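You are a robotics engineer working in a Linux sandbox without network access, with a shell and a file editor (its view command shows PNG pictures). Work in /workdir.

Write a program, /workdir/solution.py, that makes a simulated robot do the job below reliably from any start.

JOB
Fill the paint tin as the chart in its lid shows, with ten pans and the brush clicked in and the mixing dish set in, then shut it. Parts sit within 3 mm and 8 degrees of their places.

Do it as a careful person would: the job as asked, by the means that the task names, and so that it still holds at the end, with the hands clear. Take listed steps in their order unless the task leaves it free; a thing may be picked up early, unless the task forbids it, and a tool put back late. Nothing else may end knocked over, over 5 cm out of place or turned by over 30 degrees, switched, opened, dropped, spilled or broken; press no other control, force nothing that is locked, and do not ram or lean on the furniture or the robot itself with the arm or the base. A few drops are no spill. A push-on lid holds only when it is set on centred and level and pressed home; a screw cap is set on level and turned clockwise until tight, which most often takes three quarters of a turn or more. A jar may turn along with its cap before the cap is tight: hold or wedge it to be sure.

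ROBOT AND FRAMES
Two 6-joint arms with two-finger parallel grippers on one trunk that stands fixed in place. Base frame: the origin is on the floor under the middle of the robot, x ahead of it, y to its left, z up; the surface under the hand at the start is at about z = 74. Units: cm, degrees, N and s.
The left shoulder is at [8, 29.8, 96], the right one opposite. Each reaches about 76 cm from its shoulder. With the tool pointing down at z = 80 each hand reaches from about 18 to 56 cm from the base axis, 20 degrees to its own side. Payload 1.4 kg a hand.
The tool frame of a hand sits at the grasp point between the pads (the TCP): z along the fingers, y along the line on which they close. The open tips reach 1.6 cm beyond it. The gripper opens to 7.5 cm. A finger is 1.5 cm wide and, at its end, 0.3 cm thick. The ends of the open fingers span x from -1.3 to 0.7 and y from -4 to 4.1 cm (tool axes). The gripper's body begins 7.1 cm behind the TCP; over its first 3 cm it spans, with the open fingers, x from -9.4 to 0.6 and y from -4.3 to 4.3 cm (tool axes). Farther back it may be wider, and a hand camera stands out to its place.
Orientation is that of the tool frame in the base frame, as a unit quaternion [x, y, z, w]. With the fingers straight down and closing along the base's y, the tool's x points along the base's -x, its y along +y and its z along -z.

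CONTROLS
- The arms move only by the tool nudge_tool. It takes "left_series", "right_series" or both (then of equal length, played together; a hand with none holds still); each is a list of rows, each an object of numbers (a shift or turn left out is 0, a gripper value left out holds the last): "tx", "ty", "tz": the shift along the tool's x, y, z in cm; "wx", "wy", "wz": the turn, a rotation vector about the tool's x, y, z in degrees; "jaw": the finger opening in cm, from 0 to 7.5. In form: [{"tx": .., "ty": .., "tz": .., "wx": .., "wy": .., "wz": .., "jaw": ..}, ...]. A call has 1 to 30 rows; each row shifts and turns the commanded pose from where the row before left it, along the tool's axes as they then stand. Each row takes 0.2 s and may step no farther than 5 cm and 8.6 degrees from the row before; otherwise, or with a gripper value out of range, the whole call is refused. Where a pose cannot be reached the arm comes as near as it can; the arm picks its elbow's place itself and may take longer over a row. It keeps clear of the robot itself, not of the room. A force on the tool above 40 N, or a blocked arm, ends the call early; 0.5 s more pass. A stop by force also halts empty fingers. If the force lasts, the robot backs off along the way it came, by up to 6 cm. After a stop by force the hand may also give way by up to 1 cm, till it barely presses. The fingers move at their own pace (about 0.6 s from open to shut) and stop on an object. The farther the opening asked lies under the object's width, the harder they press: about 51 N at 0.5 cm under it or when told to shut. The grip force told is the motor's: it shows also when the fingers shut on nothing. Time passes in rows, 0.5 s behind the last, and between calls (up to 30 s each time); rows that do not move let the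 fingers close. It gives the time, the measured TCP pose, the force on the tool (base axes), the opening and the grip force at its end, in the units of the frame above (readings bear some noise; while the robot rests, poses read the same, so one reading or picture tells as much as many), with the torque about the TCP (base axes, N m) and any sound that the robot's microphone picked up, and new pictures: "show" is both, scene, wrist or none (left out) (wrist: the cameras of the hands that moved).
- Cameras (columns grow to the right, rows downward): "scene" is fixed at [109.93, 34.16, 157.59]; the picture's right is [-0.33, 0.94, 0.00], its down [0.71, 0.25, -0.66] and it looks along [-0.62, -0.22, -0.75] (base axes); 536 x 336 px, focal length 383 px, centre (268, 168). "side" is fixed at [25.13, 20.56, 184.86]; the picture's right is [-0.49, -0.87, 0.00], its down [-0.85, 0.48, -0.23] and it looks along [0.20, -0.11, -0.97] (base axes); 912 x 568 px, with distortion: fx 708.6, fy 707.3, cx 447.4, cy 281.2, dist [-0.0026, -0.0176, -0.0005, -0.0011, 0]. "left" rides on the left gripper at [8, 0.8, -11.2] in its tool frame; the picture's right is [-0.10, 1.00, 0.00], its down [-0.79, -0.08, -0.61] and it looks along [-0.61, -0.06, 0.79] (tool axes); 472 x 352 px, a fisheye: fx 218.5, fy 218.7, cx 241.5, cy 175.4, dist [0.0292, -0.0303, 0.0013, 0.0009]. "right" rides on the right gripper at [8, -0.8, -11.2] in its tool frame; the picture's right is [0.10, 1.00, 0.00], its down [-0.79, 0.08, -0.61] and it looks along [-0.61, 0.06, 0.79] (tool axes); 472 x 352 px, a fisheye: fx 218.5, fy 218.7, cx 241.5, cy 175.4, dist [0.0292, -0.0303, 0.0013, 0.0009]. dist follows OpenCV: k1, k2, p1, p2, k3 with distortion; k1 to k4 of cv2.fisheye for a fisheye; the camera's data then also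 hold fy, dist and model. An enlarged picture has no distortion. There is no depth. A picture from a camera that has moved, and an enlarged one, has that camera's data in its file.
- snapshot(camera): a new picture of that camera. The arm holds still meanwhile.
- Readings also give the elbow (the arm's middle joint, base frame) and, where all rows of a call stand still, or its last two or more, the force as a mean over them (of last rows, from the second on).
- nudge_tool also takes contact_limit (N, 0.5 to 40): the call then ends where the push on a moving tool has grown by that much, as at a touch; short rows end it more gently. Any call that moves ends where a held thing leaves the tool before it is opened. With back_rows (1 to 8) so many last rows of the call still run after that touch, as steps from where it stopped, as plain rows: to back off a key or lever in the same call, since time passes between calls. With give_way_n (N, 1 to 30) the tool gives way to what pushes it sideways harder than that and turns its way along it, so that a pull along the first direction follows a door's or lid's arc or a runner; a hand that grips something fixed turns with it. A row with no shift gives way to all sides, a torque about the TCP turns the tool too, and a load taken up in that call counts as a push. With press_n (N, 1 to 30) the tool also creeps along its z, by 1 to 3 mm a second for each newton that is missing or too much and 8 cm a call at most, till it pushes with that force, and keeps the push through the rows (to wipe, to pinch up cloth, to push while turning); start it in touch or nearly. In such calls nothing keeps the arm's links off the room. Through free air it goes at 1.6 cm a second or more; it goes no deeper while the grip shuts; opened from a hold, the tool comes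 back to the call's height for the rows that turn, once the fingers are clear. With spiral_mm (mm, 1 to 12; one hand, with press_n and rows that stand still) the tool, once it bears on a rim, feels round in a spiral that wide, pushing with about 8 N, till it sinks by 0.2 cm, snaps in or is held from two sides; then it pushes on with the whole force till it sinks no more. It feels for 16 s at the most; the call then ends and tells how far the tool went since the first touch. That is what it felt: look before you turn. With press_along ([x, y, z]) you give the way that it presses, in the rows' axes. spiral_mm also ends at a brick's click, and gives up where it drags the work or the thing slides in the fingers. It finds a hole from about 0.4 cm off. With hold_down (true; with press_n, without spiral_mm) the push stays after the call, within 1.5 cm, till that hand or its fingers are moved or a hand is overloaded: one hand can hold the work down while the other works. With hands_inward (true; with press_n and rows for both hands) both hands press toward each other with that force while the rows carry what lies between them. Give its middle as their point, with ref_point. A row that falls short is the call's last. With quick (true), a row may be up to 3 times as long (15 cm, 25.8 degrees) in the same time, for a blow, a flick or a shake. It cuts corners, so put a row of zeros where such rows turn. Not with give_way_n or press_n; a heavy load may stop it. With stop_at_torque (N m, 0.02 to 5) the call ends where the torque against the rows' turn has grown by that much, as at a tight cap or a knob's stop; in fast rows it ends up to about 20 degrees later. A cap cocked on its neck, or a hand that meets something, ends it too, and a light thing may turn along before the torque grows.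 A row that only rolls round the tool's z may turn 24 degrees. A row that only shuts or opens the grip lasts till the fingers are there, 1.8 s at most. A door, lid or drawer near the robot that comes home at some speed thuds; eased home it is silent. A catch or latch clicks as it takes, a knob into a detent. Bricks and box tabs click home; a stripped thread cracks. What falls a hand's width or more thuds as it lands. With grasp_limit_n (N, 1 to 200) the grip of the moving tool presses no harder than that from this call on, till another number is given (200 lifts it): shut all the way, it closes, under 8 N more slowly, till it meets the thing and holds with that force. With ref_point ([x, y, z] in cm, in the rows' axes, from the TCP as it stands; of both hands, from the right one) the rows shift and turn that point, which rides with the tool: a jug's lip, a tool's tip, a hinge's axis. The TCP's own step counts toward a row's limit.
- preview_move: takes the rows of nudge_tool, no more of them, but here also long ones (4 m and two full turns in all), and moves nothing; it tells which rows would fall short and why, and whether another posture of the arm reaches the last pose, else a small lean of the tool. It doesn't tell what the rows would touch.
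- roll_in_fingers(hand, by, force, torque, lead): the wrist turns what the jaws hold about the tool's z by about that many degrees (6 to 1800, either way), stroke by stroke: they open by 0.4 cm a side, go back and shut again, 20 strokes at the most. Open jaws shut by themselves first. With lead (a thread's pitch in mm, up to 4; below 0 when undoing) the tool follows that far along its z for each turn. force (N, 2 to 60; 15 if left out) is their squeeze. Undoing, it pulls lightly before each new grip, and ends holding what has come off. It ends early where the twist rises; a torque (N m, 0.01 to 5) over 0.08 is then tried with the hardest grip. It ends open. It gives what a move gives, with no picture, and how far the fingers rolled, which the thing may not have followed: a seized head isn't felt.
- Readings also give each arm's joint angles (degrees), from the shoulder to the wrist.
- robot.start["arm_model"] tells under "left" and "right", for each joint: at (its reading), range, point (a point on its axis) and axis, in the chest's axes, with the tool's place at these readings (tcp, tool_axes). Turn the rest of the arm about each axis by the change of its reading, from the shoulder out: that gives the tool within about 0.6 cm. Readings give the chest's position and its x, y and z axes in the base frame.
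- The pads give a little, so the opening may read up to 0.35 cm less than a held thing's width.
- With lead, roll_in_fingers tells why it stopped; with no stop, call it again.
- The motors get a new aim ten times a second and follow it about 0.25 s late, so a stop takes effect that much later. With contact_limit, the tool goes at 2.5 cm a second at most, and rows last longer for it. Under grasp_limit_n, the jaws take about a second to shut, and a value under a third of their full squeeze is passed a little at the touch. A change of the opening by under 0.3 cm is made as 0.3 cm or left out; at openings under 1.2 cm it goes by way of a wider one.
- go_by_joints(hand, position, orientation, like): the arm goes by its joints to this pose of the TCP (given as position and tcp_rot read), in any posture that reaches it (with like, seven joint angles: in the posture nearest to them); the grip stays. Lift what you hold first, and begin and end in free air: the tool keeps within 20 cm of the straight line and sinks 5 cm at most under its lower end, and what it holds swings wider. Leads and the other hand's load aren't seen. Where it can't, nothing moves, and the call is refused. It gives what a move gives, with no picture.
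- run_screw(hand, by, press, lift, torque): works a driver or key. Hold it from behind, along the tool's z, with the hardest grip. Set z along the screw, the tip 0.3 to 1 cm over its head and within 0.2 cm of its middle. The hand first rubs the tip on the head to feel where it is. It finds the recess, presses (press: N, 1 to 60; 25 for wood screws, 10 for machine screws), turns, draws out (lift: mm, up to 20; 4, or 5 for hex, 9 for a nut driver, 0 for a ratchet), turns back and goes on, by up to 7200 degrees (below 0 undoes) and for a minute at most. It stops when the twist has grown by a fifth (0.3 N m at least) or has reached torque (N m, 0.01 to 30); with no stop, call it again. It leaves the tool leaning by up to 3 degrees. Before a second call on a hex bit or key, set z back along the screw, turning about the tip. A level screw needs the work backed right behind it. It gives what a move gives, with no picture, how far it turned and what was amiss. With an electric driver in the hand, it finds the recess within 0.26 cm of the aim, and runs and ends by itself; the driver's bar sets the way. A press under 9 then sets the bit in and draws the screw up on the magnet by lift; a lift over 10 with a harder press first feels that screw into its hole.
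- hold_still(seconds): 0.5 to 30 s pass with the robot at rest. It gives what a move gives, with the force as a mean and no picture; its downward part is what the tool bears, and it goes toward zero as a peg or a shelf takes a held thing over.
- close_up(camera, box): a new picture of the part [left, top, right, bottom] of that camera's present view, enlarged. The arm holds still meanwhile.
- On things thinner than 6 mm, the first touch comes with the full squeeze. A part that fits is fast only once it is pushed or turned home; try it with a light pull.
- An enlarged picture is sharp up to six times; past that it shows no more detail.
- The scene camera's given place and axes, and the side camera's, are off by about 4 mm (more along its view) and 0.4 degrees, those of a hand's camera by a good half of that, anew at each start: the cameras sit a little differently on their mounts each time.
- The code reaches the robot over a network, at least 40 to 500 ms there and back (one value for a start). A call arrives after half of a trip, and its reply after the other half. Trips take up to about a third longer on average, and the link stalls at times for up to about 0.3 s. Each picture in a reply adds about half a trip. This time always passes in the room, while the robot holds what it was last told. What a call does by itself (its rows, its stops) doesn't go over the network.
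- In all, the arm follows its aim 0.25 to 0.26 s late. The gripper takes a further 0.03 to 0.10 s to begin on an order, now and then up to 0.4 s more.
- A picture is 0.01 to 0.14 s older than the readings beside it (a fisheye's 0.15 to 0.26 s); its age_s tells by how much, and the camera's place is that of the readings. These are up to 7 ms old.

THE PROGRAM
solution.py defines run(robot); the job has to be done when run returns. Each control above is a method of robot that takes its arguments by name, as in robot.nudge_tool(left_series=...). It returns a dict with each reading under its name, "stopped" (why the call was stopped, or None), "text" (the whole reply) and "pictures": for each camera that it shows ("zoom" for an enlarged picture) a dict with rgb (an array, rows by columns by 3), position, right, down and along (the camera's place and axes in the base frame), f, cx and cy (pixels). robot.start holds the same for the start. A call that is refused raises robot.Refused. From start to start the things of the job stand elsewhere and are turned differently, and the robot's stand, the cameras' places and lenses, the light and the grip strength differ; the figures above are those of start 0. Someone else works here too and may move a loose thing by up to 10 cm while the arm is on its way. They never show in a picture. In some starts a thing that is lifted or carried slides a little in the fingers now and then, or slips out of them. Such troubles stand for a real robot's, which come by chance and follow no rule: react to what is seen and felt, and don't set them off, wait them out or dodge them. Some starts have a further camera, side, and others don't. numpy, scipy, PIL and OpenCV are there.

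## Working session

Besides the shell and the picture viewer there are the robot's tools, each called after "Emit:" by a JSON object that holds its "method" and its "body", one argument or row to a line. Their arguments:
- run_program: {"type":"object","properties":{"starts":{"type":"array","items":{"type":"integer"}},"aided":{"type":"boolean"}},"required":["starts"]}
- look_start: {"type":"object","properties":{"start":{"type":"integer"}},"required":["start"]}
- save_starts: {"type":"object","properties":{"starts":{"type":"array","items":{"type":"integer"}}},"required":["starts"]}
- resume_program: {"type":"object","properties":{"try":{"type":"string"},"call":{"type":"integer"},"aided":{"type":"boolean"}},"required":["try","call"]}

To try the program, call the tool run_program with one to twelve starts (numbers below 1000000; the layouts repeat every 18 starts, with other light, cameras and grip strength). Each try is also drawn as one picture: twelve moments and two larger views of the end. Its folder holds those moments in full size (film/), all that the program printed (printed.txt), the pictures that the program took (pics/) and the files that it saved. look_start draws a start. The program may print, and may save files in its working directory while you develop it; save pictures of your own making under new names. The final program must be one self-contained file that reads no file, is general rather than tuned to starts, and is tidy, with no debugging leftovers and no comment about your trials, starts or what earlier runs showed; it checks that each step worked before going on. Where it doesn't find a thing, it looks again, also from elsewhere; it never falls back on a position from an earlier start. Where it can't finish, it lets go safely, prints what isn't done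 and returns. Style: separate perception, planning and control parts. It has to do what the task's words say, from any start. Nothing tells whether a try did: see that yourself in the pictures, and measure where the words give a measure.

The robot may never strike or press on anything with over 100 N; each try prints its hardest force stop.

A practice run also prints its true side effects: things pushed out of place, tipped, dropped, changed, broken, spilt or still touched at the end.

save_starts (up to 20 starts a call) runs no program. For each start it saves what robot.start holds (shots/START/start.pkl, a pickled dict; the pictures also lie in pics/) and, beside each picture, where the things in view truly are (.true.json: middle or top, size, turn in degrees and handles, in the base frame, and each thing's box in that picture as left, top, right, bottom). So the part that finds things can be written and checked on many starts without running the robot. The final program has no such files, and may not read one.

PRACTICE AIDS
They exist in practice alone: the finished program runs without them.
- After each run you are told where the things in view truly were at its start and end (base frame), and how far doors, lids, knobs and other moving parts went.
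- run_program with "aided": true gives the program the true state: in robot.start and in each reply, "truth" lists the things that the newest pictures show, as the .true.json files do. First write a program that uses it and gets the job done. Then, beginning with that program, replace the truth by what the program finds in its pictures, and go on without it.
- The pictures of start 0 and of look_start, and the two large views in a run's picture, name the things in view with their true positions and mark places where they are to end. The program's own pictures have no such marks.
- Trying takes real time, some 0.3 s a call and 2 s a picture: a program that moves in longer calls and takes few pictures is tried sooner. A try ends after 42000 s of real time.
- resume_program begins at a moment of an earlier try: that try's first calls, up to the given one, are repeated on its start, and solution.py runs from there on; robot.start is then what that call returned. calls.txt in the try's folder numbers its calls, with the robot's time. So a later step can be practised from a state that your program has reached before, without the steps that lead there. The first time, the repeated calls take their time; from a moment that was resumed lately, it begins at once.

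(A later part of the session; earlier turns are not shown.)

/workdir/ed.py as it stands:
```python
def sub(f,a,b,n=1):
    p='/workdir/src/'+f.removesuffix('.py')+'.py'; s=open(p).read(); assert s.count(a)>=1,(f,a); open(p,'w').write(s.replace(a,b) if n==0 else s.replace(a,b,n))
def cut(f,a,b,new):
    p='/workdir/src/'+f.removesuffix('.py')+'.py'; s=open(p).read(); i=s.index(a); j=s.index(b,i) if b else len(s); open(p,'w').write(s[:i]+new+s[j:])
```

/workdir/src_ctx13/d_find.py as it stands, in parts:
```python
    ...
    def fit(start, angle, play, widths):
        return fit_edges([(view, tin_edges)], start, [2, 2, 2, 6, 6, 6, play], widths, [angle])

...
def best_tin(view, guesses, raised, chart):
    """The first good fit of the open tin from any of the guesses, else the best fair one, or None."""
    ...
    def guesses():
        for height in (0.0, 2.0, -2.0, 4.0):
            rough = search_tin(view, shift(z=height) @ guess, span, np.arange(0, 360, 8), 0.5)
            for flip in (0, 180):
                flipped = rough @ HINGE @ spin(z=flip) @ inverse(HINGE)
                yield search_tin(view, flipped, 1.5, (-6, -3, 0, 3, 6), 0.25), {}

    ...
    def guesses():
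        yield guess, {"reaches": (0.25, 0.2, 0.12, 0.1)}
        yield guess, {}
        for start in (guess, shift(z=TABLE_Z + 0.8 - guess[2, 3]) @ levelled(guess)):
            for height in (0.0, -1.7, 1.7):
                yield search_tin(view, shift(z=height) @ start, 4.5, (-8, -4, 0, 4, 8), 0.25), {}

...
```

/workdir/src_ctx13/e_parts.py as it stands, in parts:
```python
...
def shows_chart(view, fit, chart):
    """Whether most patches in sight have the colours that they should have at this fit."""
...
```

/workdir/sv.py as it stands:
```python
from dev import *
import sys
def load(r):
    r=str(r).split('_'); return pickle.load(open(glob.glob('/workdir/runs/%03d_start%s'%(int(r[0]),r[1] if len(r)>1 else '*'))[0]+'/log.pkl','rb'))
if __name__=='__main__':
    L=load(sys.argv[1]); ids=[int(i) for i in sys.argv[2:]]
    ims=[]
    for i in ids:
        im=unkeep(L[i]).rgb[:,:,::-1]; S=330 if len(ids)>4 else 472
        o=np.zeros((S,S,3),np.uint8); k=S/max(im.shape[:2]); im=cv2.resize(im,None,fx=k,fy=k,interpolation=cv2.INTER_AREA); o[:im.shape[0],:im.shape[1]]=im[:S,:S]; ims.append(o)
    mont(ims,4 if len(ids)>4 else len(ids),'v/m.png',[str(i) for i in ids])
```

```bash
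cd /workdir; cat src/c_shapes.py src/d_find.py | head -360
```

```text
# =============================================================================
# Perception: the shapes of the tin, the parts and the fingers
# =============================================================================

# Tin frame: origin under the middle of its base, x toward the dish, y toward the lid.
TIN_HALF = np.array([8.9, 5.9])
TIN_FLOOR, TIN_RIM, CHART_Z = 0.3, 1.3, 0.475
LID_Y, LID_FLOOR, LID_TOP, FLAT_LID = 11.81, 0.73, 2.6, 0.3
LABEL_HALF = np.array([6.25, 3.75])
CELLS = [(-6.8 + 2.2 * i, y) for y in (2.7, -2.7) for i in range(5)]
DISH_SEAT = shift(5.8, 0, TIN_FLOOR + 0.55)
BRUSH_SEAT = shift(-2.45, 0, TIN_FLOOR + 0.6) @ spin(z=-90)
HINGE = shift(0, 5.9, TIN_RIM)

# Part frames: origin in the middle, y along the length, z up when seated.
PAN_HALF = np.array([0.95, 1.5, 0.5])
PAINT_HALF = np.array([0.85, 1.4])
DISH_HALF = np.array([1.5, 4.2, 0.55])
BRUSH_HALF = np.array([0.45, 5.2, 0.45])
ALONG = np.array([0.0, 1.0, 0.0])

TIP_Z = 1.6
TABLE_Z = 74.0
LYING_Z = TABLE_Z + 1.2


def lid_frame(raised):
    """Carries the flat-open lid, in the tin's frame, to where it is when raised by an angle."""
    return HINGE @ spin(x=raised) @ inverse(HINGE)


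def chart_edges():
    edges = Edges()
    for x, y in CELLS:
        for a, b, out in rectangle_sides([x - 0.01, LID_Y + y, CHART_Z], 0.902, 1.695, 0.25):
            edges.add(a, b, out, 5 if out[0] else 3)
    return edges


CHART_EDGES = chart_edges()


def tray_edges(eye, centre, half_x, half_y, free_slope):
    """The border of a tray's white floor, where the tray's own wall does not hide it."""
    edges = Edges()
    for a, b, out in rectangle_sides(centre, half_x, half_y, 0.8):
        slope = (eye - a) @ out / max(eye[2] - a[2], 1e-3)
        edges.add(a, b, -out, 30 if out[0] else 44, float(slope < free_slope))
    return edges


def tin_edges(eye, extra):
    """The open tin; extra holds how far the lid is raised."""
    lid = lid_frame(extra[0])
    lid_eye = apply(inverse(lid), eye)
    chart = CHART_EDGES + tray_edges(lid_eye, [0, LID_Y, CHART_Z], 8.32, 5.313, 0.25)
    return tray_edges(eye, [0, 0, TIN_FLOOR], 8.595, 5.586, 0.05) + chart.placed(lid)


def label_edges(eye, extra):
    """Both borders of the gold line round the label on the shut lid; extra holds half its width."""
    edges = Edges()
    for side in (-1, 1):
        for a, b, out in rectangle_sides([0, 0, LID_TOP], *(LABEL_HALF + extra[0] * side), 0.6):
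            edges.add(a, b, -side * out, 12 if out[0] else 20)
    return edges


def block_edges(eye, half, taper, radii, density):
    """The outline of a white block against darker surroundings.

    The block narrows downward by taper a side; radii round its bottom, upright and top edges.
    """
    def corner(signs):
        inset = taper * (signs[2] < 0)
        return np.array(signs) * (half - [inset, inset, 0])

    def normal(axis, sign):
        return unit(np.eye(3)[axis] * sign - UP * (taper / half[2] / 2 if axis < 2 else 0))

    edges = Edges()
    for axis in range(3):
        a, b = (axis + 1) % 3, (axis + 2) % 3
        for sign_a, sign_b in itertools.product((-1, 1), repeat=2):
            signs = np.ones(3)
            signs[a], signs[b] = sign_a, sign_b
            start, end = corner(signs - 2 * np.eye(3)[axis]), corner(signs)
            middle, faces = (start + end) / 2, (normal(a, sign_a), normal(b, sign_b))
            if ((eye - middle) @ faces[0] > 0) == ((eye - middle) @ faces[1] > 0):
                continue
            run = (end - start) / 2 - 0.25 * unit(end - start)
            out = unit(np.cross(middle - eye, run))
            out *= np.sign(out @ middle)
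            middle += radii[1 if axis == 2 else 1 + int(signs[2])] * (out - faces[0] - faces[1])
            edges.add(middle - run, middle + run, -out, max(3, round(density * half[axis])))
    return edges


def top_edges(eye, half, count):
    """Where a block's bright top meets the darker sides that face the eye."""
    edges = Edges()
    for a, b, out in rectangle_sides([0, 0, half[2]], half[0] - 0.01, half[1] - 0.01, 0.25):
        if eye[2] > half[2] and (eye - a) @ out > 1.0:
            edges.add(a, b, -out, count, 0.5)
    return edges


def paint_edges(eye, extra=(), far_side=True):
    """The border of a pan's paint against the bright rim."""
    edges = Edges()
    for a, b, out in rectangle_sides([0, 0, PAN_HALF[2]], *PAINT_HALF, 0.2):
        beyond = (eye - a) @ out
        if eye[2] > PAN_HALF[2] and (far_side or beyond > -5.0):
            offset = 0.019 * out if beyond > 0 else 0.004 * out + 0.008 * UP
            edges.add(a + offset, b + offset, out, 18 if out[0] else 12)
    return edges


def pan_outline(eye, extra=()):
    return block_edges(eye, PAN_HALF, 0.034, (0.1, 0.15, 0.02), 10)


def pan_edges(eye, extra=()):
    return pan_outline(eye) + paint_edges(eye) + top_edges(eye, PAN_HALF, 10)


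def near_paint_edges(eye, extra=()):
    return paint_edges(eye, far_side=False)


def far_rim_edges(eye, extra=()):
    """The far rim of a held pan: it lies in the fingers' shade and is darker than what is behind it."""
    edges = Edges()
    out = np.array([-np.sign(eye[0]), 0.0, 0.0])
    middle = out * (PAN_HALF[0] - 0.025) + UP * PAN_HALF[2]
    edges.add(middle - [0, 1.1, 0], middle + [0, 1.1, 0], out, 22)
    return edges


def well_edges():
    """The borders of the dish's three wells."""
    edges = Edges()
    for y, angle in itertools.product((-2.705, 0.0, 2.705), range(0, 360, 15)):
        out, run = turn([0, 0, angle]).T[:2]
        middle = np.array([0.0, y, DISH_HALF[2]]) + 1.136 * out
        edges.add(middle - run, middle + run, out, 1)
    return edges


WELL_EDGES = well_edges()


def dish_edges(eye, extra=()):
    """The border of the dish's top."""
    outline = block_edges(eye, DISH_HALF, 0.03, (0.1, 0.15, 0.15), 8)
    return outline.only(outline.points[:, 2] > 0.4) + top_edges(eye, DISH_HALF + [0.025, 0.025, -0.01], 16)


def brush_edges(eye, profile, count):
    """The outline of a stretch of the brush; profile lists (place along it, radius) pairs."""
    edges = Edges()
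    across = np.cross(ALONG, unit(eye * [1, 0, 1]))
    for (y0, r0), (y1, r1) in zip(profile, profile[1:]):
        for side in (-across, across):
            start, end = ALONG * y0 + r0 * side, ALONG * y1 + r1 * side
            trim = 0.12 * unit(end - start)
            edges.add(start + trim, end - trim, -side, max(2, round(count * (y1 - y0))))
    return edges


def ring_edges(eye, place, radius, inward, nearness=0.96):
    """A stretch of the ring round the brush at a place along it; nearness is 1 on the eye's side."""
    edges = Edges()
    toward = unit(eye * [1, 0, 1])
    middle, run = ALONG * place + nearness * radius * toward, 0.5 * radius * np.cross(ALONG, toward)
    edges.add(middle - run, middle + run, inward * ALONG, 6, 2.0)
    return edges


def handle_edges(eye, extra):
    """The brush's handle; extra holds how much thicker than they are handle and ferrule seem."""
    profile = np.array([(-5.2, 0.28), (-4.7, 0.44), (1.85, 0.44)]) + [0, extra[0]]
    return brush_edges(eye, profile, 5) + ring_edges(eye, -5.2, 0.26, 1, np.interp(eye[1], (-13, -7), (-0.7, 0.96)))


def ferrule_edges(eye, extra):
    profile = np.array([(1.85, 0.44), (3.45, 0.3)]) + [0, extra[1]]
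    return brush_edges(eye, profile, 5)


def ferrule_ends(eye, extra):
    return ring_edges(eye, 1.85, 0.44, 1) + ring_edges(eye, 3.45, 0.3, -1)


def hair_edges(eye, extra):
    return brush_edges(eye, [(4.0, 0.335), (5.1, 0.045)], 7)


def finger_edges(jaw, eye):
    """The outline of the two fingertips in the tool's frame."""
    edges = Edges()
    for side in (-1, 1):
        def outer(up):
            return [0.6, side * (jaw / 2 + 0.271 + 0.178 * up), TIP_Z - up]

        def inner(x, up):
            return [x, side * (jaw / 2 + 0.015 + 0.016 * up), TIP_Z - up]

        edges.add(outer(0.3), outer(1.8), [0, side, 0], 12)
        edges.add([0.6, side * (jaw / 2 + 0.03), 1.467], [0.6, side * (jaw / 2 + 0.1), 1.467], UP, 2, 3)
        if jaw / 2 - side * eye[1] > 0.6:
            edges.add(inner(-1.002, 0.3), inner(-2.943, 3.0), [0, -side, 0], 14)
            edges.add(inner(0.4, 0.0), inner(-0.55, 0.0), [0, -side, 0], 5)
    return edges


def finger_section(side, jaw, up):
    """The corners of a finger's cross-section, so far above its tip, in the tool's frame."""
    thickness = 0.28 + 0.18 * min(up, 2.8) + 0.55 * max(up - 2.8, 0.0)
    return [[x, side * (jaw / 2 + y), TIP_Z - up]
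            for x in (0.62, -0.75 - 0.75 * up) for y in (0.0, thickness)]


def box_corners(half):
    return np.array(list(itertools.product((-1, 1), repeat=3))) * half


def cover_solid(view, corners, margin):
    """Mark in a view the pixels that a convex solid hides, with a margin in cm."""
    pairs = np.array(list(itertools.combinations(corners, 2)))
    points = np.concatenate([pairs[:, 0] * t + pairs[:, 1] * (1 - t) for t in np.linspace(0, 1, 5)])
    hull = cv2.convexHull(np.clip(view.project(points), -4000, 4000).astype(np.int32))
    width = margin * view.scale_at(view.position + 12.0 * view.pose[:3, 2])
    cv2.fillConvexPoly(view.cover, hull, 1)
    cv2.polylines(view.cover, [hull], True, 1, max(1, int(2 * width)))


def cover_box(view, low, high):
    """Mark in a view the pixels that a large box hides, which stands square in the base frame."""
    rays = view.rays(np.stack(np.meshgrid(*(np.linspace(0, n - 1, 80) for n in view.size)), -1))
    reaches = (np.array([low, high])[:, None, None] - view.position) / (rays + 1e-9)
    hit = reaches.max(0).min(-1) > np.maximum(reaches.min(0).max(-1), 0.0)
    view.cover |= cv2.resize(hit.astype(np.uint8), view.cover.shape[::-1])


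def cover_hand(view, tool, jaw, margin):
    """Mark in a hand camera's view what the hand itself hides."""
    for side in (-1, 1):
        for low, high in ((0.0, 2.8), (2.8, 8.7)):
            corners = finger_section(side, jaw, low) + finger_section(side, jaw, high)
            cover_solid(view, apply(tool, corners), margin)
    cover_solid(view, apply(tool @ shift(-4.4, 0, -8.5), box_corners([5.2, 5.6, 1.5])), margin)
# =============================================================================
# Perception: finding the tin
# =============================================================================


def tin_template(cell):
    """How white the open tin is from above, about its hinge, with zero mean."""
    x, y = np.meshgrid(np.arange(-9.0, 9.01, cell), np.arange(-12.0, 12.01, cell) + 5.9)
    white = np.zeros(x.shape, np.float32)
    white[(np.abs(x) < 8.45) & (np.abs(y) < 5.45)] = 0.8
    white[(np.abs(x) < 8.3) & (np.abs(y - LID_Y) < 5.3)] = 1.0
    for cell_x, cell_y in CELLS:
        white[(np.abs(x - cell_x) < 0.9) & (np.abs(y - LID_Y - cell_y) < 1.7)] = 0.1
    white -= ndimage.gaussian_filter(white, 1.5 / cell, mode="constant", cval=0.35)
    return white - white.mean()


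def search_tin(view, guess, span, turns, cell):
    """The pose near the guess, within a span and by one of the turns, that looks most like the tin."""
    template = tin_template(cell)
    best, best_pose = -np.inf, guess
    for angle in turns:
        hinge = guess @ shift(y=5.9) @ spin(z=angle)
        x_range, y_range = (-9.0 - span, 9.01 + span), (-12.0 - span, 12.01 + span)
        image, seen = view.plan_view(hinge @ shift(z=0.5), x_range, y_range, cell)
        white, seen = image.min(axis=2).astype(np.float32), seen.astype(np.float32)
        blurred = [cv2.GaussianBlur(a, (0, 0), 1.5 / cell) for a in (white * seen, seen)]
        detail = (white - blurred[0] / (blurred[1] + 1e-3)) * seen
        _, score, _, spot = cv2.minMaxLoc(cv2.matchTemplate(detail, template, cv2.TM_CCORR))
        if score > best:
            best, best_pose = score, hinge @ shift(spot[0] * cell - span, spot[1] * cell - span - 5.9)
    return best_pose


def fit_tin(view, guess, raised=0.0, reaches=(1.0, 0.8, 0.6, 0.45, 0.3, 0.2, 0.12, 0.1)):
    """The fit of the open tin. Its lid is taken to lie flat, unless a raised lid fits clearly better."""
    def fit(start, angle, play, widths):
        return fit_edges([(view, tin_edges)], start, [2, 2, 2, 6, 6, 6, play], widths, [angle])

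    free = fit(guess, raised, 2.0, reaches)
    flat = fit(free.pose @ lid_frame(free.extra[0] - FLAT_LID), FLAT_LID, 0.35, reaches[-4:])
    return free if free.extra[0] > 1.0 and free.strays + 10 < flat.strays else flat


def best_tin(view, guesses, raised, chart):
    """The first good fit of the open tin from any of the guesses, else the best fair one, or None."""
    fair = []
    for guess, options in guesses:
        fit = fit_tin(view, guess, raised, **options)
        if fit.share > 0.68 and fit.count > 80 and fit.pose[2, 2] > 0.9 and shows_chart(view, fit, chart):
            if fit.share > 0.85:
                return fit
            fair.append(fit)
    return max(fair, key=lambda fit: fit.share, default=None)


def find_tin(view, guess, span, chart=None):
    """The fit of the open tin, turned any way, within a span of the guess; or None."""
    def guesses():
        for height in (0.0, 2.0, -2.0, 4.0):
            rough = search_tin(view, shift(z=height) @ guess, span, np.arange(0, 360, 8), 0.5)
            for flip in (0, 180):
                flipped = rough @ HINGE @ spin(z=flip) @ inverse(HINGE)
                yield search_tin(view, flipped, 1.5, (-6, -3, 0, 3, 6), 0.25), {}

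    return best_tin(view, guesses(), 0.0, chart)


def track_tin(view, guess, raised, chart):
    """The fit of the open tin, searched the more widely the less it is where it was; or None."""
    def guesses():
        yield guess, {"reaches": (0.25, 0.2, 0.12, 0.1)}
        yield guess, {}
        for start in (guess, shift(z=TABLE_Z + 0.8 - guess[2, 3]) @ levelled(guess)):
            for height in (0.0, -1.7, 1.7):
                yield search_tin(view, shift(z=height) @ start, 4.5, (-8, -4, 0, 4, 8), 0.25), {}

    return best_tin(view, guesses(), raised, chart) or find_tin(view, guess, 13.0, chart)


def find_shut_tin(view, guess):
    """The fit of the shut tin, by the gold line on its lid, near the guess; or None."""
    cell, span = 0.2, 12.0
    scale = view.scale_at(apply(guess, [0, 0, LID_TOP]))
    red, _, blue = np.moveaxis(view.rgb.astype(np.float32), 2, 0)
    size = int(0.4 * scale + 4) | 1
    thin = cv2.morphologyEx((red - blue) / (red + blue + 60), cv2.MORPH_TOPHAT, np.ones((size, size)))
    lines = copy.copy(view)
    lines.rgb = cv2.GaussianBlur(np.clip(thin, 0.05, 0.2) - 0.05, (0, 0), 0.15 * scale)
    x, y = np.meshgrid(*(np.arange(-half - 1.4, half + 1.41, cell) for half in LABEL_HALF))
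    beyond = np.maximum(np.abs(x) - LABEL_HALF[0], np.abs(y) - LABEL_HALF[1])
    template = (np.exp(-(beyond / 0.35) ** 2) - 0.4 * np.exp(-(beyond / 0.9) ** 2)).astype(np.float32)
    found = []
    for height, angle in itertools.product((0.0, -1.3, 1.3), range(-40, 41, 4)):
        tin = levelled(guess) @ shift(z=height) @ spin(z=angle)
        ranges = [(-half - 1.4 - span, half + 1.41 + span) for half in LABEL_HALF]
        image, seen = lines.plan_view(tin @ shift(z=LID_TOP), *ranges, cell)
        _, score, _, spot = cv2.minMaxLoc(cv2.matchTemplate(image * seen, template, cv2.TM_CCORR))
        found.append((score, tin @ shift(*(np.array(spot) * cell - span))))
    sights = [(view.in_channel((thin - 0.02) / 0.4), label_edges)]
    fits = [fit_edges(sights, tin, [2, 2, 2, 1.5, 1.5, 6, 0.03], (0.6, 0.45, 0.3, 0.2, 0.15, 0.12), [2.0 / scale])
            for _, tin in sorted(found, key=lambda pair: -pair[0])[:3]]
    return max((fit for fit in fits if fit.share > 0.75 and fit.count > 75), key=lambda fit: fit.count, default=None)
```

```bash
cd /workdir; cat src/e_parts.py
```

```text
# =============================================================================
# Perception: finding the parts and telling their colours
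# =============================================================================

# Each paint's colour as a share of the white beside it.
PAINTS = {"yellow": (1.0, 0.85, 0.14), "orange": (1.0, 0.55, 0.14), "red": (0.86, 0.12, 0.17),
          "pink": (0.98, 0.46, 0.73), "purple": (0.5, 0.23, 0.71), "blue": (0.18, 0.36, 0.8),
          "teal": (0.08, 0.69, 0.72), "green": (0.26, 0.66, 0.15), "brown": (0.54, 0.3, 0.12),
          "black": (0.13, 0.13, 0.14), "grey": (0.62, 0.65, 0.68), "white": (1.0, 1.0, 0.98)}
GLARES = np.linspace(0.0, 0.75, 16)[:, None] ** 2
GAINS = np.linspace(-1.2, 0.6, 61)


class Part:
    """A part as last seen. A pan whose paint is not in sight has the name "blank"."""

    def __init__(self, name, part_pose, share=1.0, half=None):
        self.name, self.pose, self.share = name, part_pose, share
        self.half = {"dish": DISH_HALF, "brush": BRUSH_HALF}.get(name, PAN_HALF) if half is None else half

    @property
    def position(self):
        return self.pose[:3, 3]

    @property
    def corners(self):
        return apply(self.pose, box_corners(self.half))

    @property
    def upright(self):
        return self.pose[2, 2] > 0.62

    def at(self, part_pose):
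        return Part(self.name, part_pose, self.share, self.half)

    def slid(self, eye, rise):
        """The part, moved along the line of sight from an eye until it is higher by so much."""
        ray = self.position - eye
        return self.at(pose(position=ray * rise / ray[2]) @ self.pose)

    def apart(self, place):
        """The level distance of the part's middle from a place."""
        return length((self.position - place)[:2])

    def distance(self, points):
        """How far points are from the part's box."""
        outside = np.abs(apply(inverse(self.pose), points)) - self.half
        return np.linalg.norm(np.maximum(outside, 0.0), axis=-1)


def colour_costs(colour, white):
    """How badly each paint explains a colour beside a white, allowing for shade, glare and overexposure."""
    excess = np.interp(white.min(), (238.0, 252.0), (0.0, 1.0))
    costs = []
    for paint in PAINTS.values():
        options = np.sqrt((1.0 - GLARES) * np.square(paint) + GLARES)[:, None] * np.exp(GAINS)[:, None]
        misses = np.linalg.norm(np.minimum(options, 255.0 / white) - colour / white, axis=-1)
        shades = np.where(GAINS < 0.0, GAINS / 0.2, np.maximum(GAINS - 0.25 * excess, 0.0) / 0.1)
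        costs.append(np.min((misses / 0.06) ** 2 + shades ** 2 + 2.5 * np.log1p(GLARES / 0.08)))
    return np.array(costs)


def face_points(half_x, half_y, z):
    x, y = np.meshgrid(np.linspace(-half_x, half_x, 5), np.linspace(-half_y, half_y, 7))
    return np.column_stack([x.ravel(), y.ravel(), np.full(x.size, z)])


def lighter_half(colours):
    return np.maximum(colours[np.argsort(colours.sum(1))[len(colours) // 2:]].mean(0), 1.0)


def paint_name(view, pan):
    """The name of the paint in a pan at this pose."""
    paint = np.median(view.colours(view.project(apply(pan, face_points(0.55, 1.1, 0.47)))), 0)
    rim = np.concatenate([np.linspace(a, b, 8) for a, b, _ in rectangle_sides([0, 0, 0.5], 0.9, 1.45, 0.2)])
    white = lighter_half(view.colours(view.project(apply(pan, rim))))
    return list(PAINTS)[int(np.argmin(colour_costs(paint, white)))]


def chart_costs(view, fit):
    """For each of CELLS, how badly each paint explains its patch in the lid; None if out of sight."""
    costs = []
    for x, y in CELLS:
        patch = fit.pose @ lid_frame(fit.extra[0]) @ shift(x, LID_Y + y, CHART_Z)
        inside = apply(patch, face_points(0.55, 1.2, 0.0))
        beside = np.concatenate([apply(patch, face_points(0.6, 0.05, 0.0) + [0, end, 0]) for end in (-2.0, 2.0)])
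        seen = view.in_sight(inside), view.in_sight(beside)
        if min(seen[0].mean(), seen[1].mean()) < 0.4:
            costs.append(None)
            continue
        colours, whites = (view.colours(view.project(points[keep])) for points, keep in zip((inside, beside), seen))
        costs.append(colour_costs(np.median(colours, 0), lighter_half(whites)))
    return costs


def read_chart(view, fit):
    """The paint that the chart shows for each of CELLS; None if that is unclear."""
    costs = chart_costs(view, fit)
    if fit.share < 0.85 or fit.count < 270 or any(cost is None for cost in costs):
        return None
    cells, paints = linear_sum_assignment(costs)
    return [list(PAINTS)[i] for i in paints] if np.array(costs)[cells, paints].max() < 18 else None


def shows_chart(view, fit, chart):
    """Whether most patches in sight have the colours that they should have at this fit."""
    if chart is None:
        return True
    agree = [list(PAINTS)[int(cost.argmin())] == name
             for name, cost in zip(chart, chart_costs(view, fit)) if cost is not None]
    return sum(agree) >= 0.5 * len(agree)


def paint_outlines(view, scale):
    """Corners of four-sided patches, as large as a pan's paint, that a white rim encloses."""
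    white = cv2.GaussianBlur(view.rgb.min(axis=2), (0, 0), 0.7).astype(np.float32)
    size = int(0.8 * scale) | 1
    white /= cv2.blur(cv2.dilate(white, np.ones((size, size))), (size, size)) + 1.0
    rgb = cv2.GaussianBlur(view.rgb, (0, 0), 0.7).astype(np.float32)
    greyness = rgb.min(axis=2) / (rgb.max(axis=2) + 15.0)
    masks = [white < level for level in (0.35, 0.45, 0.55, 0.65, 0.73, 0.8, 0.87)]
    masks += [greyness < level for level in (0.35, 0.5, 0.65)]
    found = []
    for mask in masks:
        for contour in cv2.findContours(mask.astype(np.uint8), cv2.RETR_LIST, cv2.CHAIN_APPROX_SIMPLE)[0]:
            area = -cv2.contourArea(contour, oriented=True)
            if not 0.6 < area / scale ** 2 < 9.0:
                continue
            hull = cv2.convexHull(contour)
            if area < 0.88 * cv2.contourArea(hull) or len(hull) < 4:
                continue
            corners = cv2.approxPolyN(hull, 4).reshape(-1, 2).astype(np.float32)
            if (area > 0.88 * cv2.contourArea(corners) and view.shows(corners).all()
                    and all(length(corners.mean(0) - c.mean(0)) > 0.1 * scale for c in found)):
                found.append(corners)
    return found


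def poses_from_outline(view, corners):
    """The poses of a pan that put its paint's corners at these pixels."""
    rays = view.rays(corners)
    ahead = unit(rays.mean(0))
    across = unit(np.cross(view.pose[:3, 1], ahead))
    camera = pose(np.column_stack([across, np.cross(ahead, across), ahead]), view.position)
    rays = rays @ camera[:3, :3]
    flat = rays[:, :2] / rays[:, 2:]
    if cv2.contourArea(flat.astype(np.float32), oriented=True) > 0:
        flat = flat[::-1]
    model = np.array([[1, 1, 0], [-1, 1, 0], [-1, -1, 0], [1, -1, 0]]) * np.r_[PAINT_HALF, 0]
    poses = []
    for first in (0, 1):
        _, turns, shifts, _ = cv2.solvePnPGeneric(model, np.roll(flat, first, 0), np.eye(3), None,
                                                  flags=cv2.SOLVEPNP_IPPE)
        poses += [camera @ pose(cv2.Rodrigues(r)[0], t.ravel()) @ shift(z=-PAN_HALF[2])
                  for r, t in zip(turns, shifts) if np.isfinite(r).all()]
    return poses


def fit_block(view, model, guess, reaches=(0.15, 0.1, 0.06, 0.04, 0.03)):
    return fit_edges([(view, model)], guess, [1, 1, 1, 15, 15, 15], reaches)


def at_height(view, part_pose, height):
    """Whether a part's distance suits a part that lies at about this height."""
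    return abs(part_pose[2, 3] - height) < 1.0 + 0.09 * length(part_pose[:3, 3] - view.position)


def find_pans(view, near):
    """The pans whose paint shows in an enlarged picture of the surroundings of a point."""
    parts = []
    for corners in paint_outlines(view, view.scale_at(near)):
        guesses = [guess for guess in poses_from_outline(view, corners)
                   if abs(guess[2, 3] - near[2]) < 0.25 * length(near - view.position)]
        guesses += [pose(position=0.08 * (view.position - guess[:3, 3])) @ guess for guess in guesses]
        fits = [fit_block(view, pan_edges, guess) for guess in guesses]
        parts += [Part(paint_name(view, fit.pose), fit.pose, fit.share + 0.1 * (fit.pose[2, 2] - 1))
                  for fit in fits if fit.count > 60 and at_height(view, fit.pose, near[2])]
    return best_apart([part for part in parts if part.share > 0.55])


def best_apart(parts):
    """Of parts that claim the same place, the ones that fit best."""
    kept = []
    for part in sorted(parts, key=lambda part: -part.share):
        if all(part.apart(other.position) > (4.0 if part.name == other.name != "blank" else 1.4) for other in kept):
            kept.append(part)
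    return kept


def patches(view, mask, height, least):
    """Middle, yaw of the short side and sizes of the patches of a mask, laid on a level plane."""
    found = []
    for contour in cv2.findContours(mask.astype(np.uint8), cv2.RETR_EXTERNAL, cv2.CHAIN_APPROX_SIMPLE)[0]:
        points = view.onto_plane(contour[:, 0], shift(z=height))[:, :2].astype(np.float32)
        if len(points) > 3 and cv2.contourArea(points) > least:
            middle, (a, b), yaw = cv2.minAreaRect(points)
            found.append((np.r_[middle, height], yaw if a < b else yaw + 90, min(a, b), max(a, b)))
    return found


def white_patches(view, near):
    white = cv2.GaussianBlur(view.rgb.min(axis=2), (0, 0), 1.5).astype(np.float32)
    ground, top = np.median(white[view.cover == 0]), np.percentile(white, 99.8)
    masks = [cv2.morphologyEx((white > ground + level * (top - ground)).astype(np.uint8), cv2.MORPH_OPEN,
                              np.ones((5, 5))) for level in (0.3, 0.6)]
    return [patch for mask in masks for patch in patches(view, mask, near[2] + 0.3, 1.2)]


COARSE = (0.7, 0.5, 0.35, 0.2, 0.1, 0.06, 0.04)


def dish_sights(view, dish):
    """The view for the dish's border, and with its light tones spread out for the wells that show."""
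    top = np.percentile(view.sample(view.whiteness, view.project(apply(dish, face_points(1.3, 4.0, 0.55)))), 85)
    light = view.in_channel((view.whiteness / max(top, 0.05) - 0.55) / 0.5)
    shown = view.burnt(view.project(apply(dish, WELL_EDGES.points))) < 0.7
    return [(view, dish_edges), (light, lambda eye, _: WELL_EDGES.only(shown))]


def fit_dish(view, guess, spread=(1, 1, 1, 5, 5, 10), reaches=COARSE):
    border = fit_edges([(view, dish_edges)], guess, spread, reaches[:-2])
    return fit_edges(dish_sights(view, border.pose), border.pose, spread, (0.2, 0.12, 0.08, 0.05))


def find_dish(view, near):
    """The dish, as a list of one or none."""
    fits = [fit_dish(view, pose(turn([0, 0, yaw]), middle - 0.3 * UP))
            for middle, yaw, short, long in white_patches(view, near) if 7.0 < long < 11.0 and 2.0 < short < 5.5]
    return best_apart([Part("dish", fit.pose, fit.share) for fit in fits
                       if fit.share > 0.6 and fit.count > 62 and at_height(view, fit.pose, near[2])])[:1]


LIES = [spin(x=180), spin(y=90), spin(y=-90), spin(x=90), spin(x=-90)]


def find_toppled(view, near, known):
    """Pans that lie on a side or face down, among the white patches of a picture."""
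    parts = []
    for middle, yaw, _, long in white_patches(view, near):
        if long > 5.0 or any(part.distance(middle) < 0.7 for part in known):
            continue
        for lie, angle in itertools.product(LIES, (0, 90)):
            guess = pose(turn([0, 0, yaw + angle]), middle - 0.3 * UP) @ lie
            facing = unit(apply(inverse(guess), view.position))[2] > 0.2
            fit = fit_edges([(view, pan_edges if facing else pan_outline)], guess,
                            [0.7, 0.7, 0.7, 6, 6, 6], COARSE[1:])
            if fit.share > 0.7 and fit.count > 25 and at_height(view, fit.pose, near[2]):
                parts.append(Part(paint_name(view, fit.pose) if facing else "blank", fit.pose, fit.share))
    return best_apart(parts)


def brush_sights(view):
    """The view measured by the handle's red, the ferrule's gold and the hair's brown, each with its edges."""
    r, g, b = np.moveaxis(view.rgb.astype(np.float32), 2, 0)
    red = (r - 2.2 * g + 0.8 * np.minimum(b, g)) / (r + 20) / 0.6
    gold = (g - 0.5 * r - 0.8 * b) / (g + 30) / 0.25 + 0.3
    brown = 1.0 - b / (np.percentile(b, 85) + 10.0)
    return [(view.in_channel(red), handle_edges), (view.in_channel(gold), ferrule_edges),
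            (view.in_channel(gold).uncovered(), ferrule_ends), (view.in_channel(brown), hair_edges)]


def fit_brush(sights, guess, spread, reaches):
    return fit_edges(sights, guess, [*np.multiply(spread, [1, 1, 1, 1, 0.001, 1]), 0.05, 0.05], reaches, [0.0, 0.0])


def shows_ferrule(sights, brush):
    """Whether the handle's red gives way to gold where this pose of the brush has its ferrule."""
    red, gold = sights[0][0], sights[1][0]
    points = apply(brush, [[x, y, 0.0] for x in (-0.2, 0.0, 0.2) for y in np.linspace(2.1, 3.2, 8)])
    pixels = red.project(points)[red.in_sight(points)]
    return (len(pixels) > 7 and np.median(red.sample(red.whiteness, pixels)) < 0.4
            and np.percentile(gold.sample(gold.whiteness, pixels), 65) > 0.5)


def find_brush(view, near):
    """The brush, as a list of one or none."""
    sights = brush_sights(view)
    size = int(0.35 * view.scale_at(near)) | 1
    red = cv2.morphologyEx((sights[0][0].whiteness > 0.5).astype(np.uint8), cv2.MORPH_CLOSE, np.ones((size, size)))
    parts = []
    for middle, yaw, short, long in patches(view, red, near[2] + 0.4, 1.5):
        if 2.2 * short < long < 10.0 and short < 1.8:
            for flip, back in itertools.product((0, 180), (1.85 - long / 2, long / 2 - 5.2)):
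                guess = pose(turn([0, 0, yaw + flip]), middle) @ shift(y=-back)
                fit = fit_brush(sights, guess, [1.5, 1.5, 1.5, 3, 3, 8], (1.2, 0.9) + COARSE)
                if fit.share > 0.6 and shows_ferrule(sights, fit.pose) and at_height(view, fit.pose, near[2] + 0.4):
                    parts.append(Part("brush", fit.pose, fit.share))
    return sorted(parts, key=lambda part: -part.share)[:1]


def find_parts(view, near):
    """All the parts in an enlarged picture of the surroundings of a point."""
    parts = find_dish(view, near) + find_brush(view, near)
    parts += [pan for pan in find_pans(view, near) if all(part.distance(pan.position) > 0.3 for part in parts)]
    return parts + find_toppled(view, near, parts)


def find_spots(view):
    """Places on the table where something small stands out from its ground, the plainest first."""
    cell, span = 0.3, 45.0
    plane = shift(*view.position[:2], LYING_Z)
    image, seen = view.plan_view(plane, (-span, span), (-span, span), cell)
    lab = cv2.cvtColor(image, cv2.COLOR_RGB2LAB)
    ground = cv2.medianBlur(lab, 27).astype(np.float32)
    change = lab - ground
    change[..., 0] *= np.where(change[..., 0] > 0, 0.6, 0.3)
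    strength = cv2.GaussianBlur(np.linalg.norm(change, axis=2), (0, 0), 1.5)
    grain = cv2.medianBlur(np.minimum(10 * strength, 255).astype(np.uint8), 35) / 10
    strength *= cv2.erode(seen.astype(np.uint8), np.ones((5, 5))) / (1.5 + grain)
    peaks = (strength == cv2.dilate(strength, np.ones((13, 13)))) & (strength > 1.5)
    rows, columns = np.nonzero(peaks)
    order = np.argsort(-strength[peaks])
    places = np.column_stack([columns * cell - span, rows * cell - span, 0 * rows])[order]
    return list(zip(apply(plane, places), strength[peaks][order]))


def clutter(view, part):
    """How sharply the ground's colour changes round a part's place. Soft shadows count for little."""
    x, y, _ = part.half + [1.8, 1.3, 0.0]
    image, seen = view.plan_view(part.pose, (-x, x), (-y, y), 0.15)
    tones = np.log(cv2.medianBlur(image, 5) + np.float32(20.0))
    change = cv2.morphologyEx(tones, cv2.MORPH_GRADIENT, np.ones((3, 3))).max(axis=2)
    inner = cv2.erode(seen.astype(np.uint8), np.ones((7, 7))) > 0
    return float(change[inner].max()) if inner.mean() > 0.25 else np.inf
```

```bash
cd /workdir; python3 sv.py 054_start53 292 293 296 297; ls v | head
```

```text
a.txt
b.txt
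cal.pkl
held25.pkl
items.pkl
m.png
m1.png
m2.png
scene0.png
scene1.pngTraceback (most recent call last):
  File "/workdir/sv.py", line 6, in <module>
    L=load(sys.argv[1]); ids=[int(i) for i in sys.argv[2:]]
  File "/workdir/sv.py", line 4, in load
    r=str(r).split('_'); return pickle.load(open(glob.glob('/workdir/runs/%03d_start%s'%(int(r[0]),r[1] if len(r)>1 else '*'))[0]+'/log.pkl','rb'))
                                                 ~~~~~~~~~~~~~~~~~~~~~~~~~~~~~~~~~~~~~~~~~~~~~~~~~~~~~~~~~~~~~~~~~~~~~~~~~~~~~^^^
IndexError: list index out of range
```

```bash
cd /workdir; python3 sv.py 54_53 292 293 296 297
```

```text
(no output)
```

View /workdir/v/m.png

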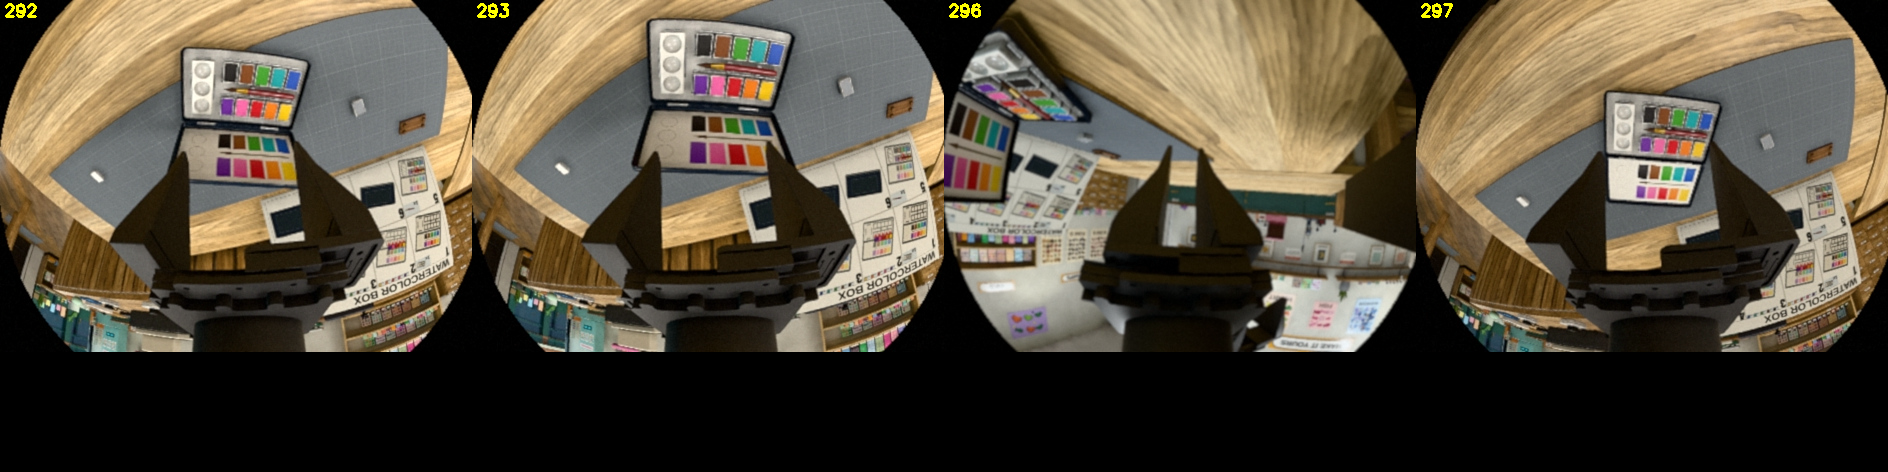

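```bash
cd /workdir; mkdir -p src_ctx14; cp src/*.py src_ctx14/; cat > e3.py <<'E'
from ed import *
sub('e_parts','''def shows_chart(view, fit, chart):
    """Whether most patches in sight have the colours that they should have at this fit."""''','''def shows_chart(view, fit, chart, least):
    """Whether most patches in sight, and at least so many, have the colours that they should have at this fit."""''')
sub('e_parts','return sum(agree) >= 0.5 * len(agree)','return sum(agree) >= max(0.5 * len(agree), least)')
sub('d_find','def best_tin(view, guesses, raised, chart):','def best_tin(view, guesses, raised, chart, patches=0):')
sub('d_find','shows_chart(view, fit, chart):','shows_chart(view, fit, chart, patches):')
sub('d_find','return best_tin(view, guesses(), 0.0, chart)','return best_tin(view, guesses(), 0.0, chart, 3)')
E
python3 e3.py; sed -i 's/raised, chart, patches=0/raised, chart, least_patches=0/; s/shows_chart(view, fit, chart, patches)/shows_chart(view, fit, chart, least_patches)/' src/d_find.py; grep -n "least_patches" src/d_find.py; awk 'length>120' src/[a-w]_*.py | grep -v dbg; python3 sv.py 54_55 614 616 618
```

```text
45:def best_tin(view, guesses, raised, chart, least_patches=0):
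50:        if fit.share > 0.68 and fit.count > 80 and fit.pose[2, 2] > 0.9 and shows_chart(view, fit, chart, least_patches):
        if fit.share > 0.68 and fit.count > 80 and fit.pose[2, 2] > 0.9 and shows_chart(view, fit, chart, least_patches):
```

View /workdir/v/m.png

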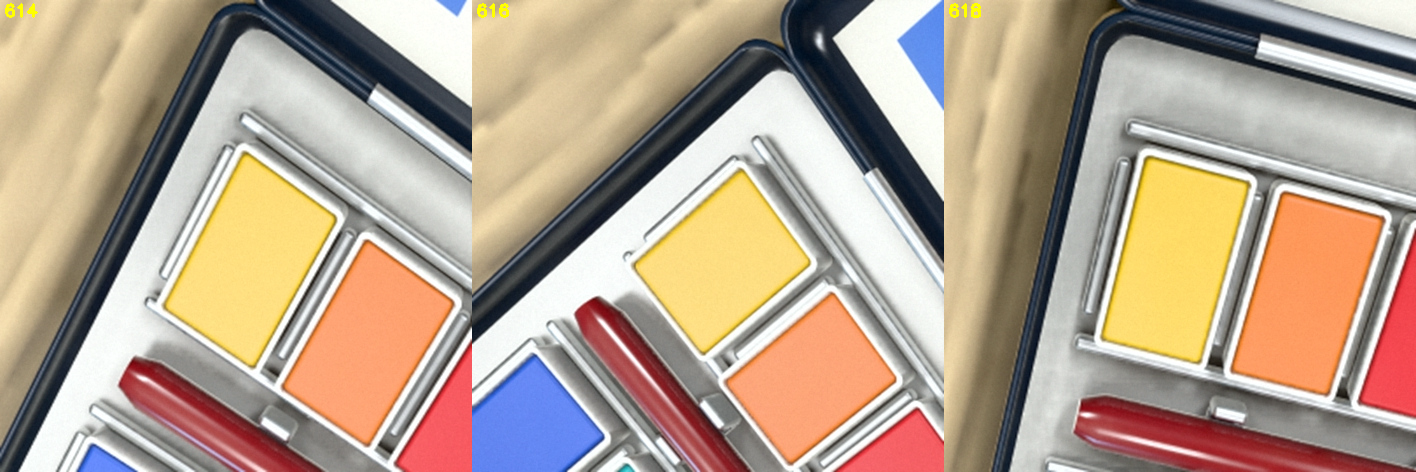

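```bash
cd /workdir; cat src/f_refit.py
```

```text
# =============================================================================
# Perception: measuring a known part anew, where it lies or in the fingers
# =============================================================================

FINE = (0.15, 0.1, 0.06, 0.04, 0.03)


def fit_part(view, part, spread, reaches):
    """The fit of a part's edges, starting from where the part is taken to be."""
    if part.name == "dish":
        return fit_dish(view, part.pose, spread, reaches)
    if part.name == "brush":
        return fit_brush(brush_sights(view), part.pose, spread, reaches)
    facing = part.name != "blank" and unit(apply(inverse(part.pose), view.position))[2] > 0.1
    return fit_edges([(view, pan_edges if facing else pan_outline)], part.pose, spread, reaches)


def fit_held_pan(view, part, spread, reaches):
    shade = view.in_channel(((view.rgb.min(axis=2) + 8.0) / 255) ** 0.65)
    return fit_edges([(view, near_paint_edges), (shade, far_rim_edges)], part.pose, spread, reaches)


def fit_paint(view, part, spread, reaches):
    return fit_edges([(view, paint_edges)], part.pose, spread, reaches)


def refit_part(view, part, starts, spread, enough, fitter=fit_part):
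    """The part as a view shows it, searched from a few starting poses; None if none fits."""
    best = None
    for start in starts:
        for reaches in (FINE, (0.5, 0.35, 0.25) + FINE):
            fit = fitter(view, part.at(part.pose @ start), spread, reaches)
            if fit.count > 25 and (best is None or fit.share > best.share):
                best = fit
        if best is not None and best.share > enough + 0.25:
            break
    return Part(part.name, best.pose, best.share) if best is not None and best.share > enough else None


def refit_lying(view, part):
    starts = [shift()] + [shift(*(0.6 * sign * axis)) for axis in np.eye(3) for sign in (-1, 1)]
    return refit_part(view, part, starts, [1, 1, 1, 2 if part.name == "brush" else 4, 4, 5], 0.47)


def refit_brush_at_height(view, part):
    """The brush, where touch has told its height; one picture alone tells that badly."""
    return refit_part(view, part, [shift()], [0.15, 0.4, 1e-3, 2.5, 1, 1.5], 0.6)


def refit_held_brush(view, part):
    """The brush at its known depth in the fingers, unless another depth fits clearly better."""
    still = refit_brush_at_height(view, part)
    if still is not None and still.share > 0.85:
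        return still
    others = [refit_brush_at_height(view, part.slid(view.position, rise)) for rise in (-0.9, -0.6, -0.3, 0.3, 0.6)]
    best = max(filter(None, others), key=lambda other: other.share, default=None)
    return best if still is None or best is not None and best.share > still.share + 0.1 else still


def refit_slid(view, part):
    """The dish or the brush, wherever it has slid to between the pads."""
    starts = [shift(y=y) @ spin(x=pitch) for y, pitch in ((0, 0), (0, 8), (0, -8), (0.8, 0), (-0.8, 0))]
    return refit_part(view, part, starts, [0.1, 0.8, 0.4, 8, 1.5, 1.5], 0.45)


def refit_held(view, part, anew):
    """A held part; it may have slid along the pads or turned about the line on which they close.

    It is best known from before, so its pose stays for as long as it fits.
    """
    if part.name == "brush":
        return refit_held_brush(view, part) or refit_slid(view, part)
    if part.name == "dish":
        still, slid = refit_part(view, part, [shift()], [0.05, 0.1, 1e-3, 0.5, 0.3, 1], 0.38), refit_slid(view, part)
        return slid if still is None or slid is not None and slid.share > still.share + 0.16 * (not anew) else still
    bare = view.uncovered()
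    still = fit_edges([(bare, near_paint_edges)], part.pose, [1e-3, 0.2, 1e-3, 0.2, 1e-2, 0.5], (0.2, 0.15, 0.1, 0.08))
    if still.share > 0.8 and not anew:
        return Part(part.name, still.pose, still.share)
    starts = [shift(), shift(z=-0.3), spin(y=15), spin(y=-15), shift(x=0.4), shift(x=-0.4), shift(z=-0.6)]
    return refit_part(bare, part, starts, [0.4, 0.1, 0.4, 1, 12, 1], 0.68, fit_held_pan)


def refit_seated(view, part):
    """A part in the tin, taken to lie at about its seat's height."""
    starts = [shift(x, y) for x, y in ((0, 0), (0.4, 0), (-0.4, 0), (0, 0.4), (0, -0.4))]
    if part.name in ("dish", "brush"):
        return refit_part(view, part, starts, [0.5, 0.5, 0.02, 2, 2, 4], 0.4)
    found = refit_part(view, part, starts, [0.5, 0.5, 0.02, 2, 8, 4], 0.5, fit_paint)
    return found if found is not None and paint_name(view, found.pose) == part.name else None


def fit_fingers(view, tool, jaw):
    """Where the fingers are in a hand camera's picture, as a pose of the tool."""
    sights = [(view.uncovered(), lambda eye, _: finger_edges(jaw, eye))]
    starts = [shift()] + [shift(x, y) for x in (-0.4, 0.0, 0.4) for y in (-0.35, 0.0, 0.35)]
    return max((fit_edges(sights, tool @ start, [0.3, 0.3, 0.3, 0.01, 0.01, 0.01], (0.35, 0.25) + FINE[:-1])
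                for start in starts), key=lambda fit: fit.share)
```

```bash
cd /workdir; sed -i 's/least_patches/least/g' src/d_find.py; awk 'length>120' src/[a-w]_*.py | grep -v dbg; cat dev.py | head -60; cat sv.py
```

```text
import sys,pickle,json,glob
for f in sorted(glob.glob('/workdir/src/[a-w]_*.py')): exec(compile(open(f).read(),f,'exec'))
from mont import mont
from truth import truth
np.set_printoptions(precision=3,suppress=True,linewidth=200)
def loadpic(f):
    d=json.load(open(f[:-4]+'.json')); d['rgb']=cv2.imread(f)[:,:,::-1].copy(); return d
def save(name,rgb): cv2.imwrite('/workdir/v/'+name+'.png',np.ascontiguousarray(rgb[:,:,::-1]))
def meas(r,h): return pose(Rotation.from_quat(r[h+'_tcp_rot']).as_matrix(),r[h+'_position'])
def draw(v,edges,S=2,im=None,col=(255,0,0),rad=16):
    if im is None: im=cv2.resize(v.rgb,None,fx=S,fy=S,interpolation=cv2.INTER_CUBIC)
    px=v.project(edges.points); ok=v.shows(px)&~v.covered(px)&(edges.rows[:,9]>0)
    for p in (px[ok]+.5)*S-.5: cv2.circle(im,tuple((p*16).astype(int)),rad,col,-1,cv2.LINE_AA,4)
    return im
def drawfit(v,model,f,**k): return draw(v,model(apply(inverse(f.pose),v.position),f.extra).placed(f.pose),**k)
def plot(series,w=500,h=300,title=''):
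    im=np.full((h,w,3),255,np.uint8)
    X=np.concatenate([s[0] for s in series]);Y=np.concatenate([s[1] for s in series])
    x0,x1,y0,y1=X.min(),X.max()+1e-9,Y.min(),Y.max()+1e-9
    f=lambda x,y:np.column_stack([50+(np.asarray(x)-x0)/(x1-x0)*(w-60),h-25-(np.asarray(y)-y0)/(y1-y0)*(h-45)]).astype(int)
    for t in np.linspace(0,1,5):
        p=f([x0+t*(x1-x0)],[y0+t*(y1-y0)])[0]
        cv2.line(im,(p[0],20),(p[0],h-25),(220,220,220));cv2.line(im,(50,p[1]),(w-10,p[1]),(220,220,220))
        cv2.putText(im,f'{x0+t*(x1-x0):.2f}',(p[0]-20,h-8),0,.4,(0,0,0));cv2.putText(im,f'{y0+t*(y1-y0):.2f}',(2,p[1]+4),0,.4,(0,0,0))
    for s,c in zip(series,[(200,0,0),(0,0,200),(0,150,0),(0,150,200),(150,0,150),(100,100,0)]*3):
        P=f(s[0],s[1]); cv2.polylines(im,[P],False,c,1,cv2.LINE_AA)
        for p in P: cv2.circle(im,tuple(p),2,c,-1)
    cv2.putText(im,title,(55,14),0,.5,(0,0,0))
    return im
MOUNT=np.array([[-0.097, -0.7872, -0.609, 7.9408], [0.9953, -0.0768, -0.0592, 0.7652], [-0.0002, -0.6118, 0.791, -11.153], [0.0, 0.0, 0.0, 1.0]])
_u,_,_vt=np.linalg.svd(MOUNT[:3,:3]);MOUNT[:3,:3]=_u@_vt
def tint(v,im):
    m=cv2.resize(v.cover,im.shape[1::-1],interpolation=cv2.INTER_NEAREST)>0
    im=im.copy(); im[m]=(im[m]*.6+np.array([0,100,0])).astype(np.uint8); return im
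def unkeep(l):
    rgb=cv2.imdecode(l['png'],1)
    v=View(dict(rgb=rgb,right=[1,0,0],down=[0,1,0],along=[0,0,1],position=[0,0,0],f=1,cx=0,cy=0)); v.__dict__.update(l['view']); v.cover=cv2.imdecode(l['cover'],0); return v
def runlog(n): return pickle.load(open(glob.glob(f'/workdir/runs/{n:03d}_*')[0]+'/log.pkl','rb'))
def survey_logs():
    for d in sorted(glob.glob('/workdir/runs/01[12]_*')):
        L=pickle.load(open(d+'/log.pkl','rb')); yield int(d.split('start')[1]),L[:-1],L[-1]['truth']
def dbg(*a): pass
SHORT=lambda n:{'mixing':'dish','pocket':'brush'}.get(n.split()[0],n.split()[0])
CHART='yellow orange red pink purple blue teal green brown black'.split()
def true_scene(T):
    sc=Scene(); t=T['paint tin']; sc.tin=pose(turn([0,0,t['yaw']]),np.array(t['centre'])-[0,0,.6]); sc.chart=CHART
    sc.loose=[Part(SHORT(k),pose(turn([0,0,t['yaw']-90*('pocket' in k)]),t['centre'])) for k,t in T.items() if 'pan' in k or 'dish' in k or 'pocket' in k]
    sc.set_fence(); return sc
from dev import *
import sys
def load(r):
    r=str(r).split('_'); return pickle.load(open(glob.glob('/workdir/runs/%03d_start%s'%(int(r[0]),r[1] if len(r)>1 else '*'))[0]+'/log.pkl','rb'))
if __name__=='__main__':
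    L=load(sys.argv[1]); ids=[int(i) for i in sys.argv[2:]]
    ims=[]
    for i in ids:
        im=unkeep(L[i]).rgb[:,:,::-1]; S=330 if len(ids)>4 else 472
        o=np.zeros((S,S,3),np.uint8); k=S/max(im.shape[:2]); im=cv2.resize(im,None,fx=k,fy=k,interpolation=cv2.INTER_AREA); o[:im.shape[0],:im.shape[1]]=im[:S,:S]; ims.append(o)
    mont(ims,4 if len(ids)>4 else len(ids),'v/m.png',[str(i) for i in ids])
```

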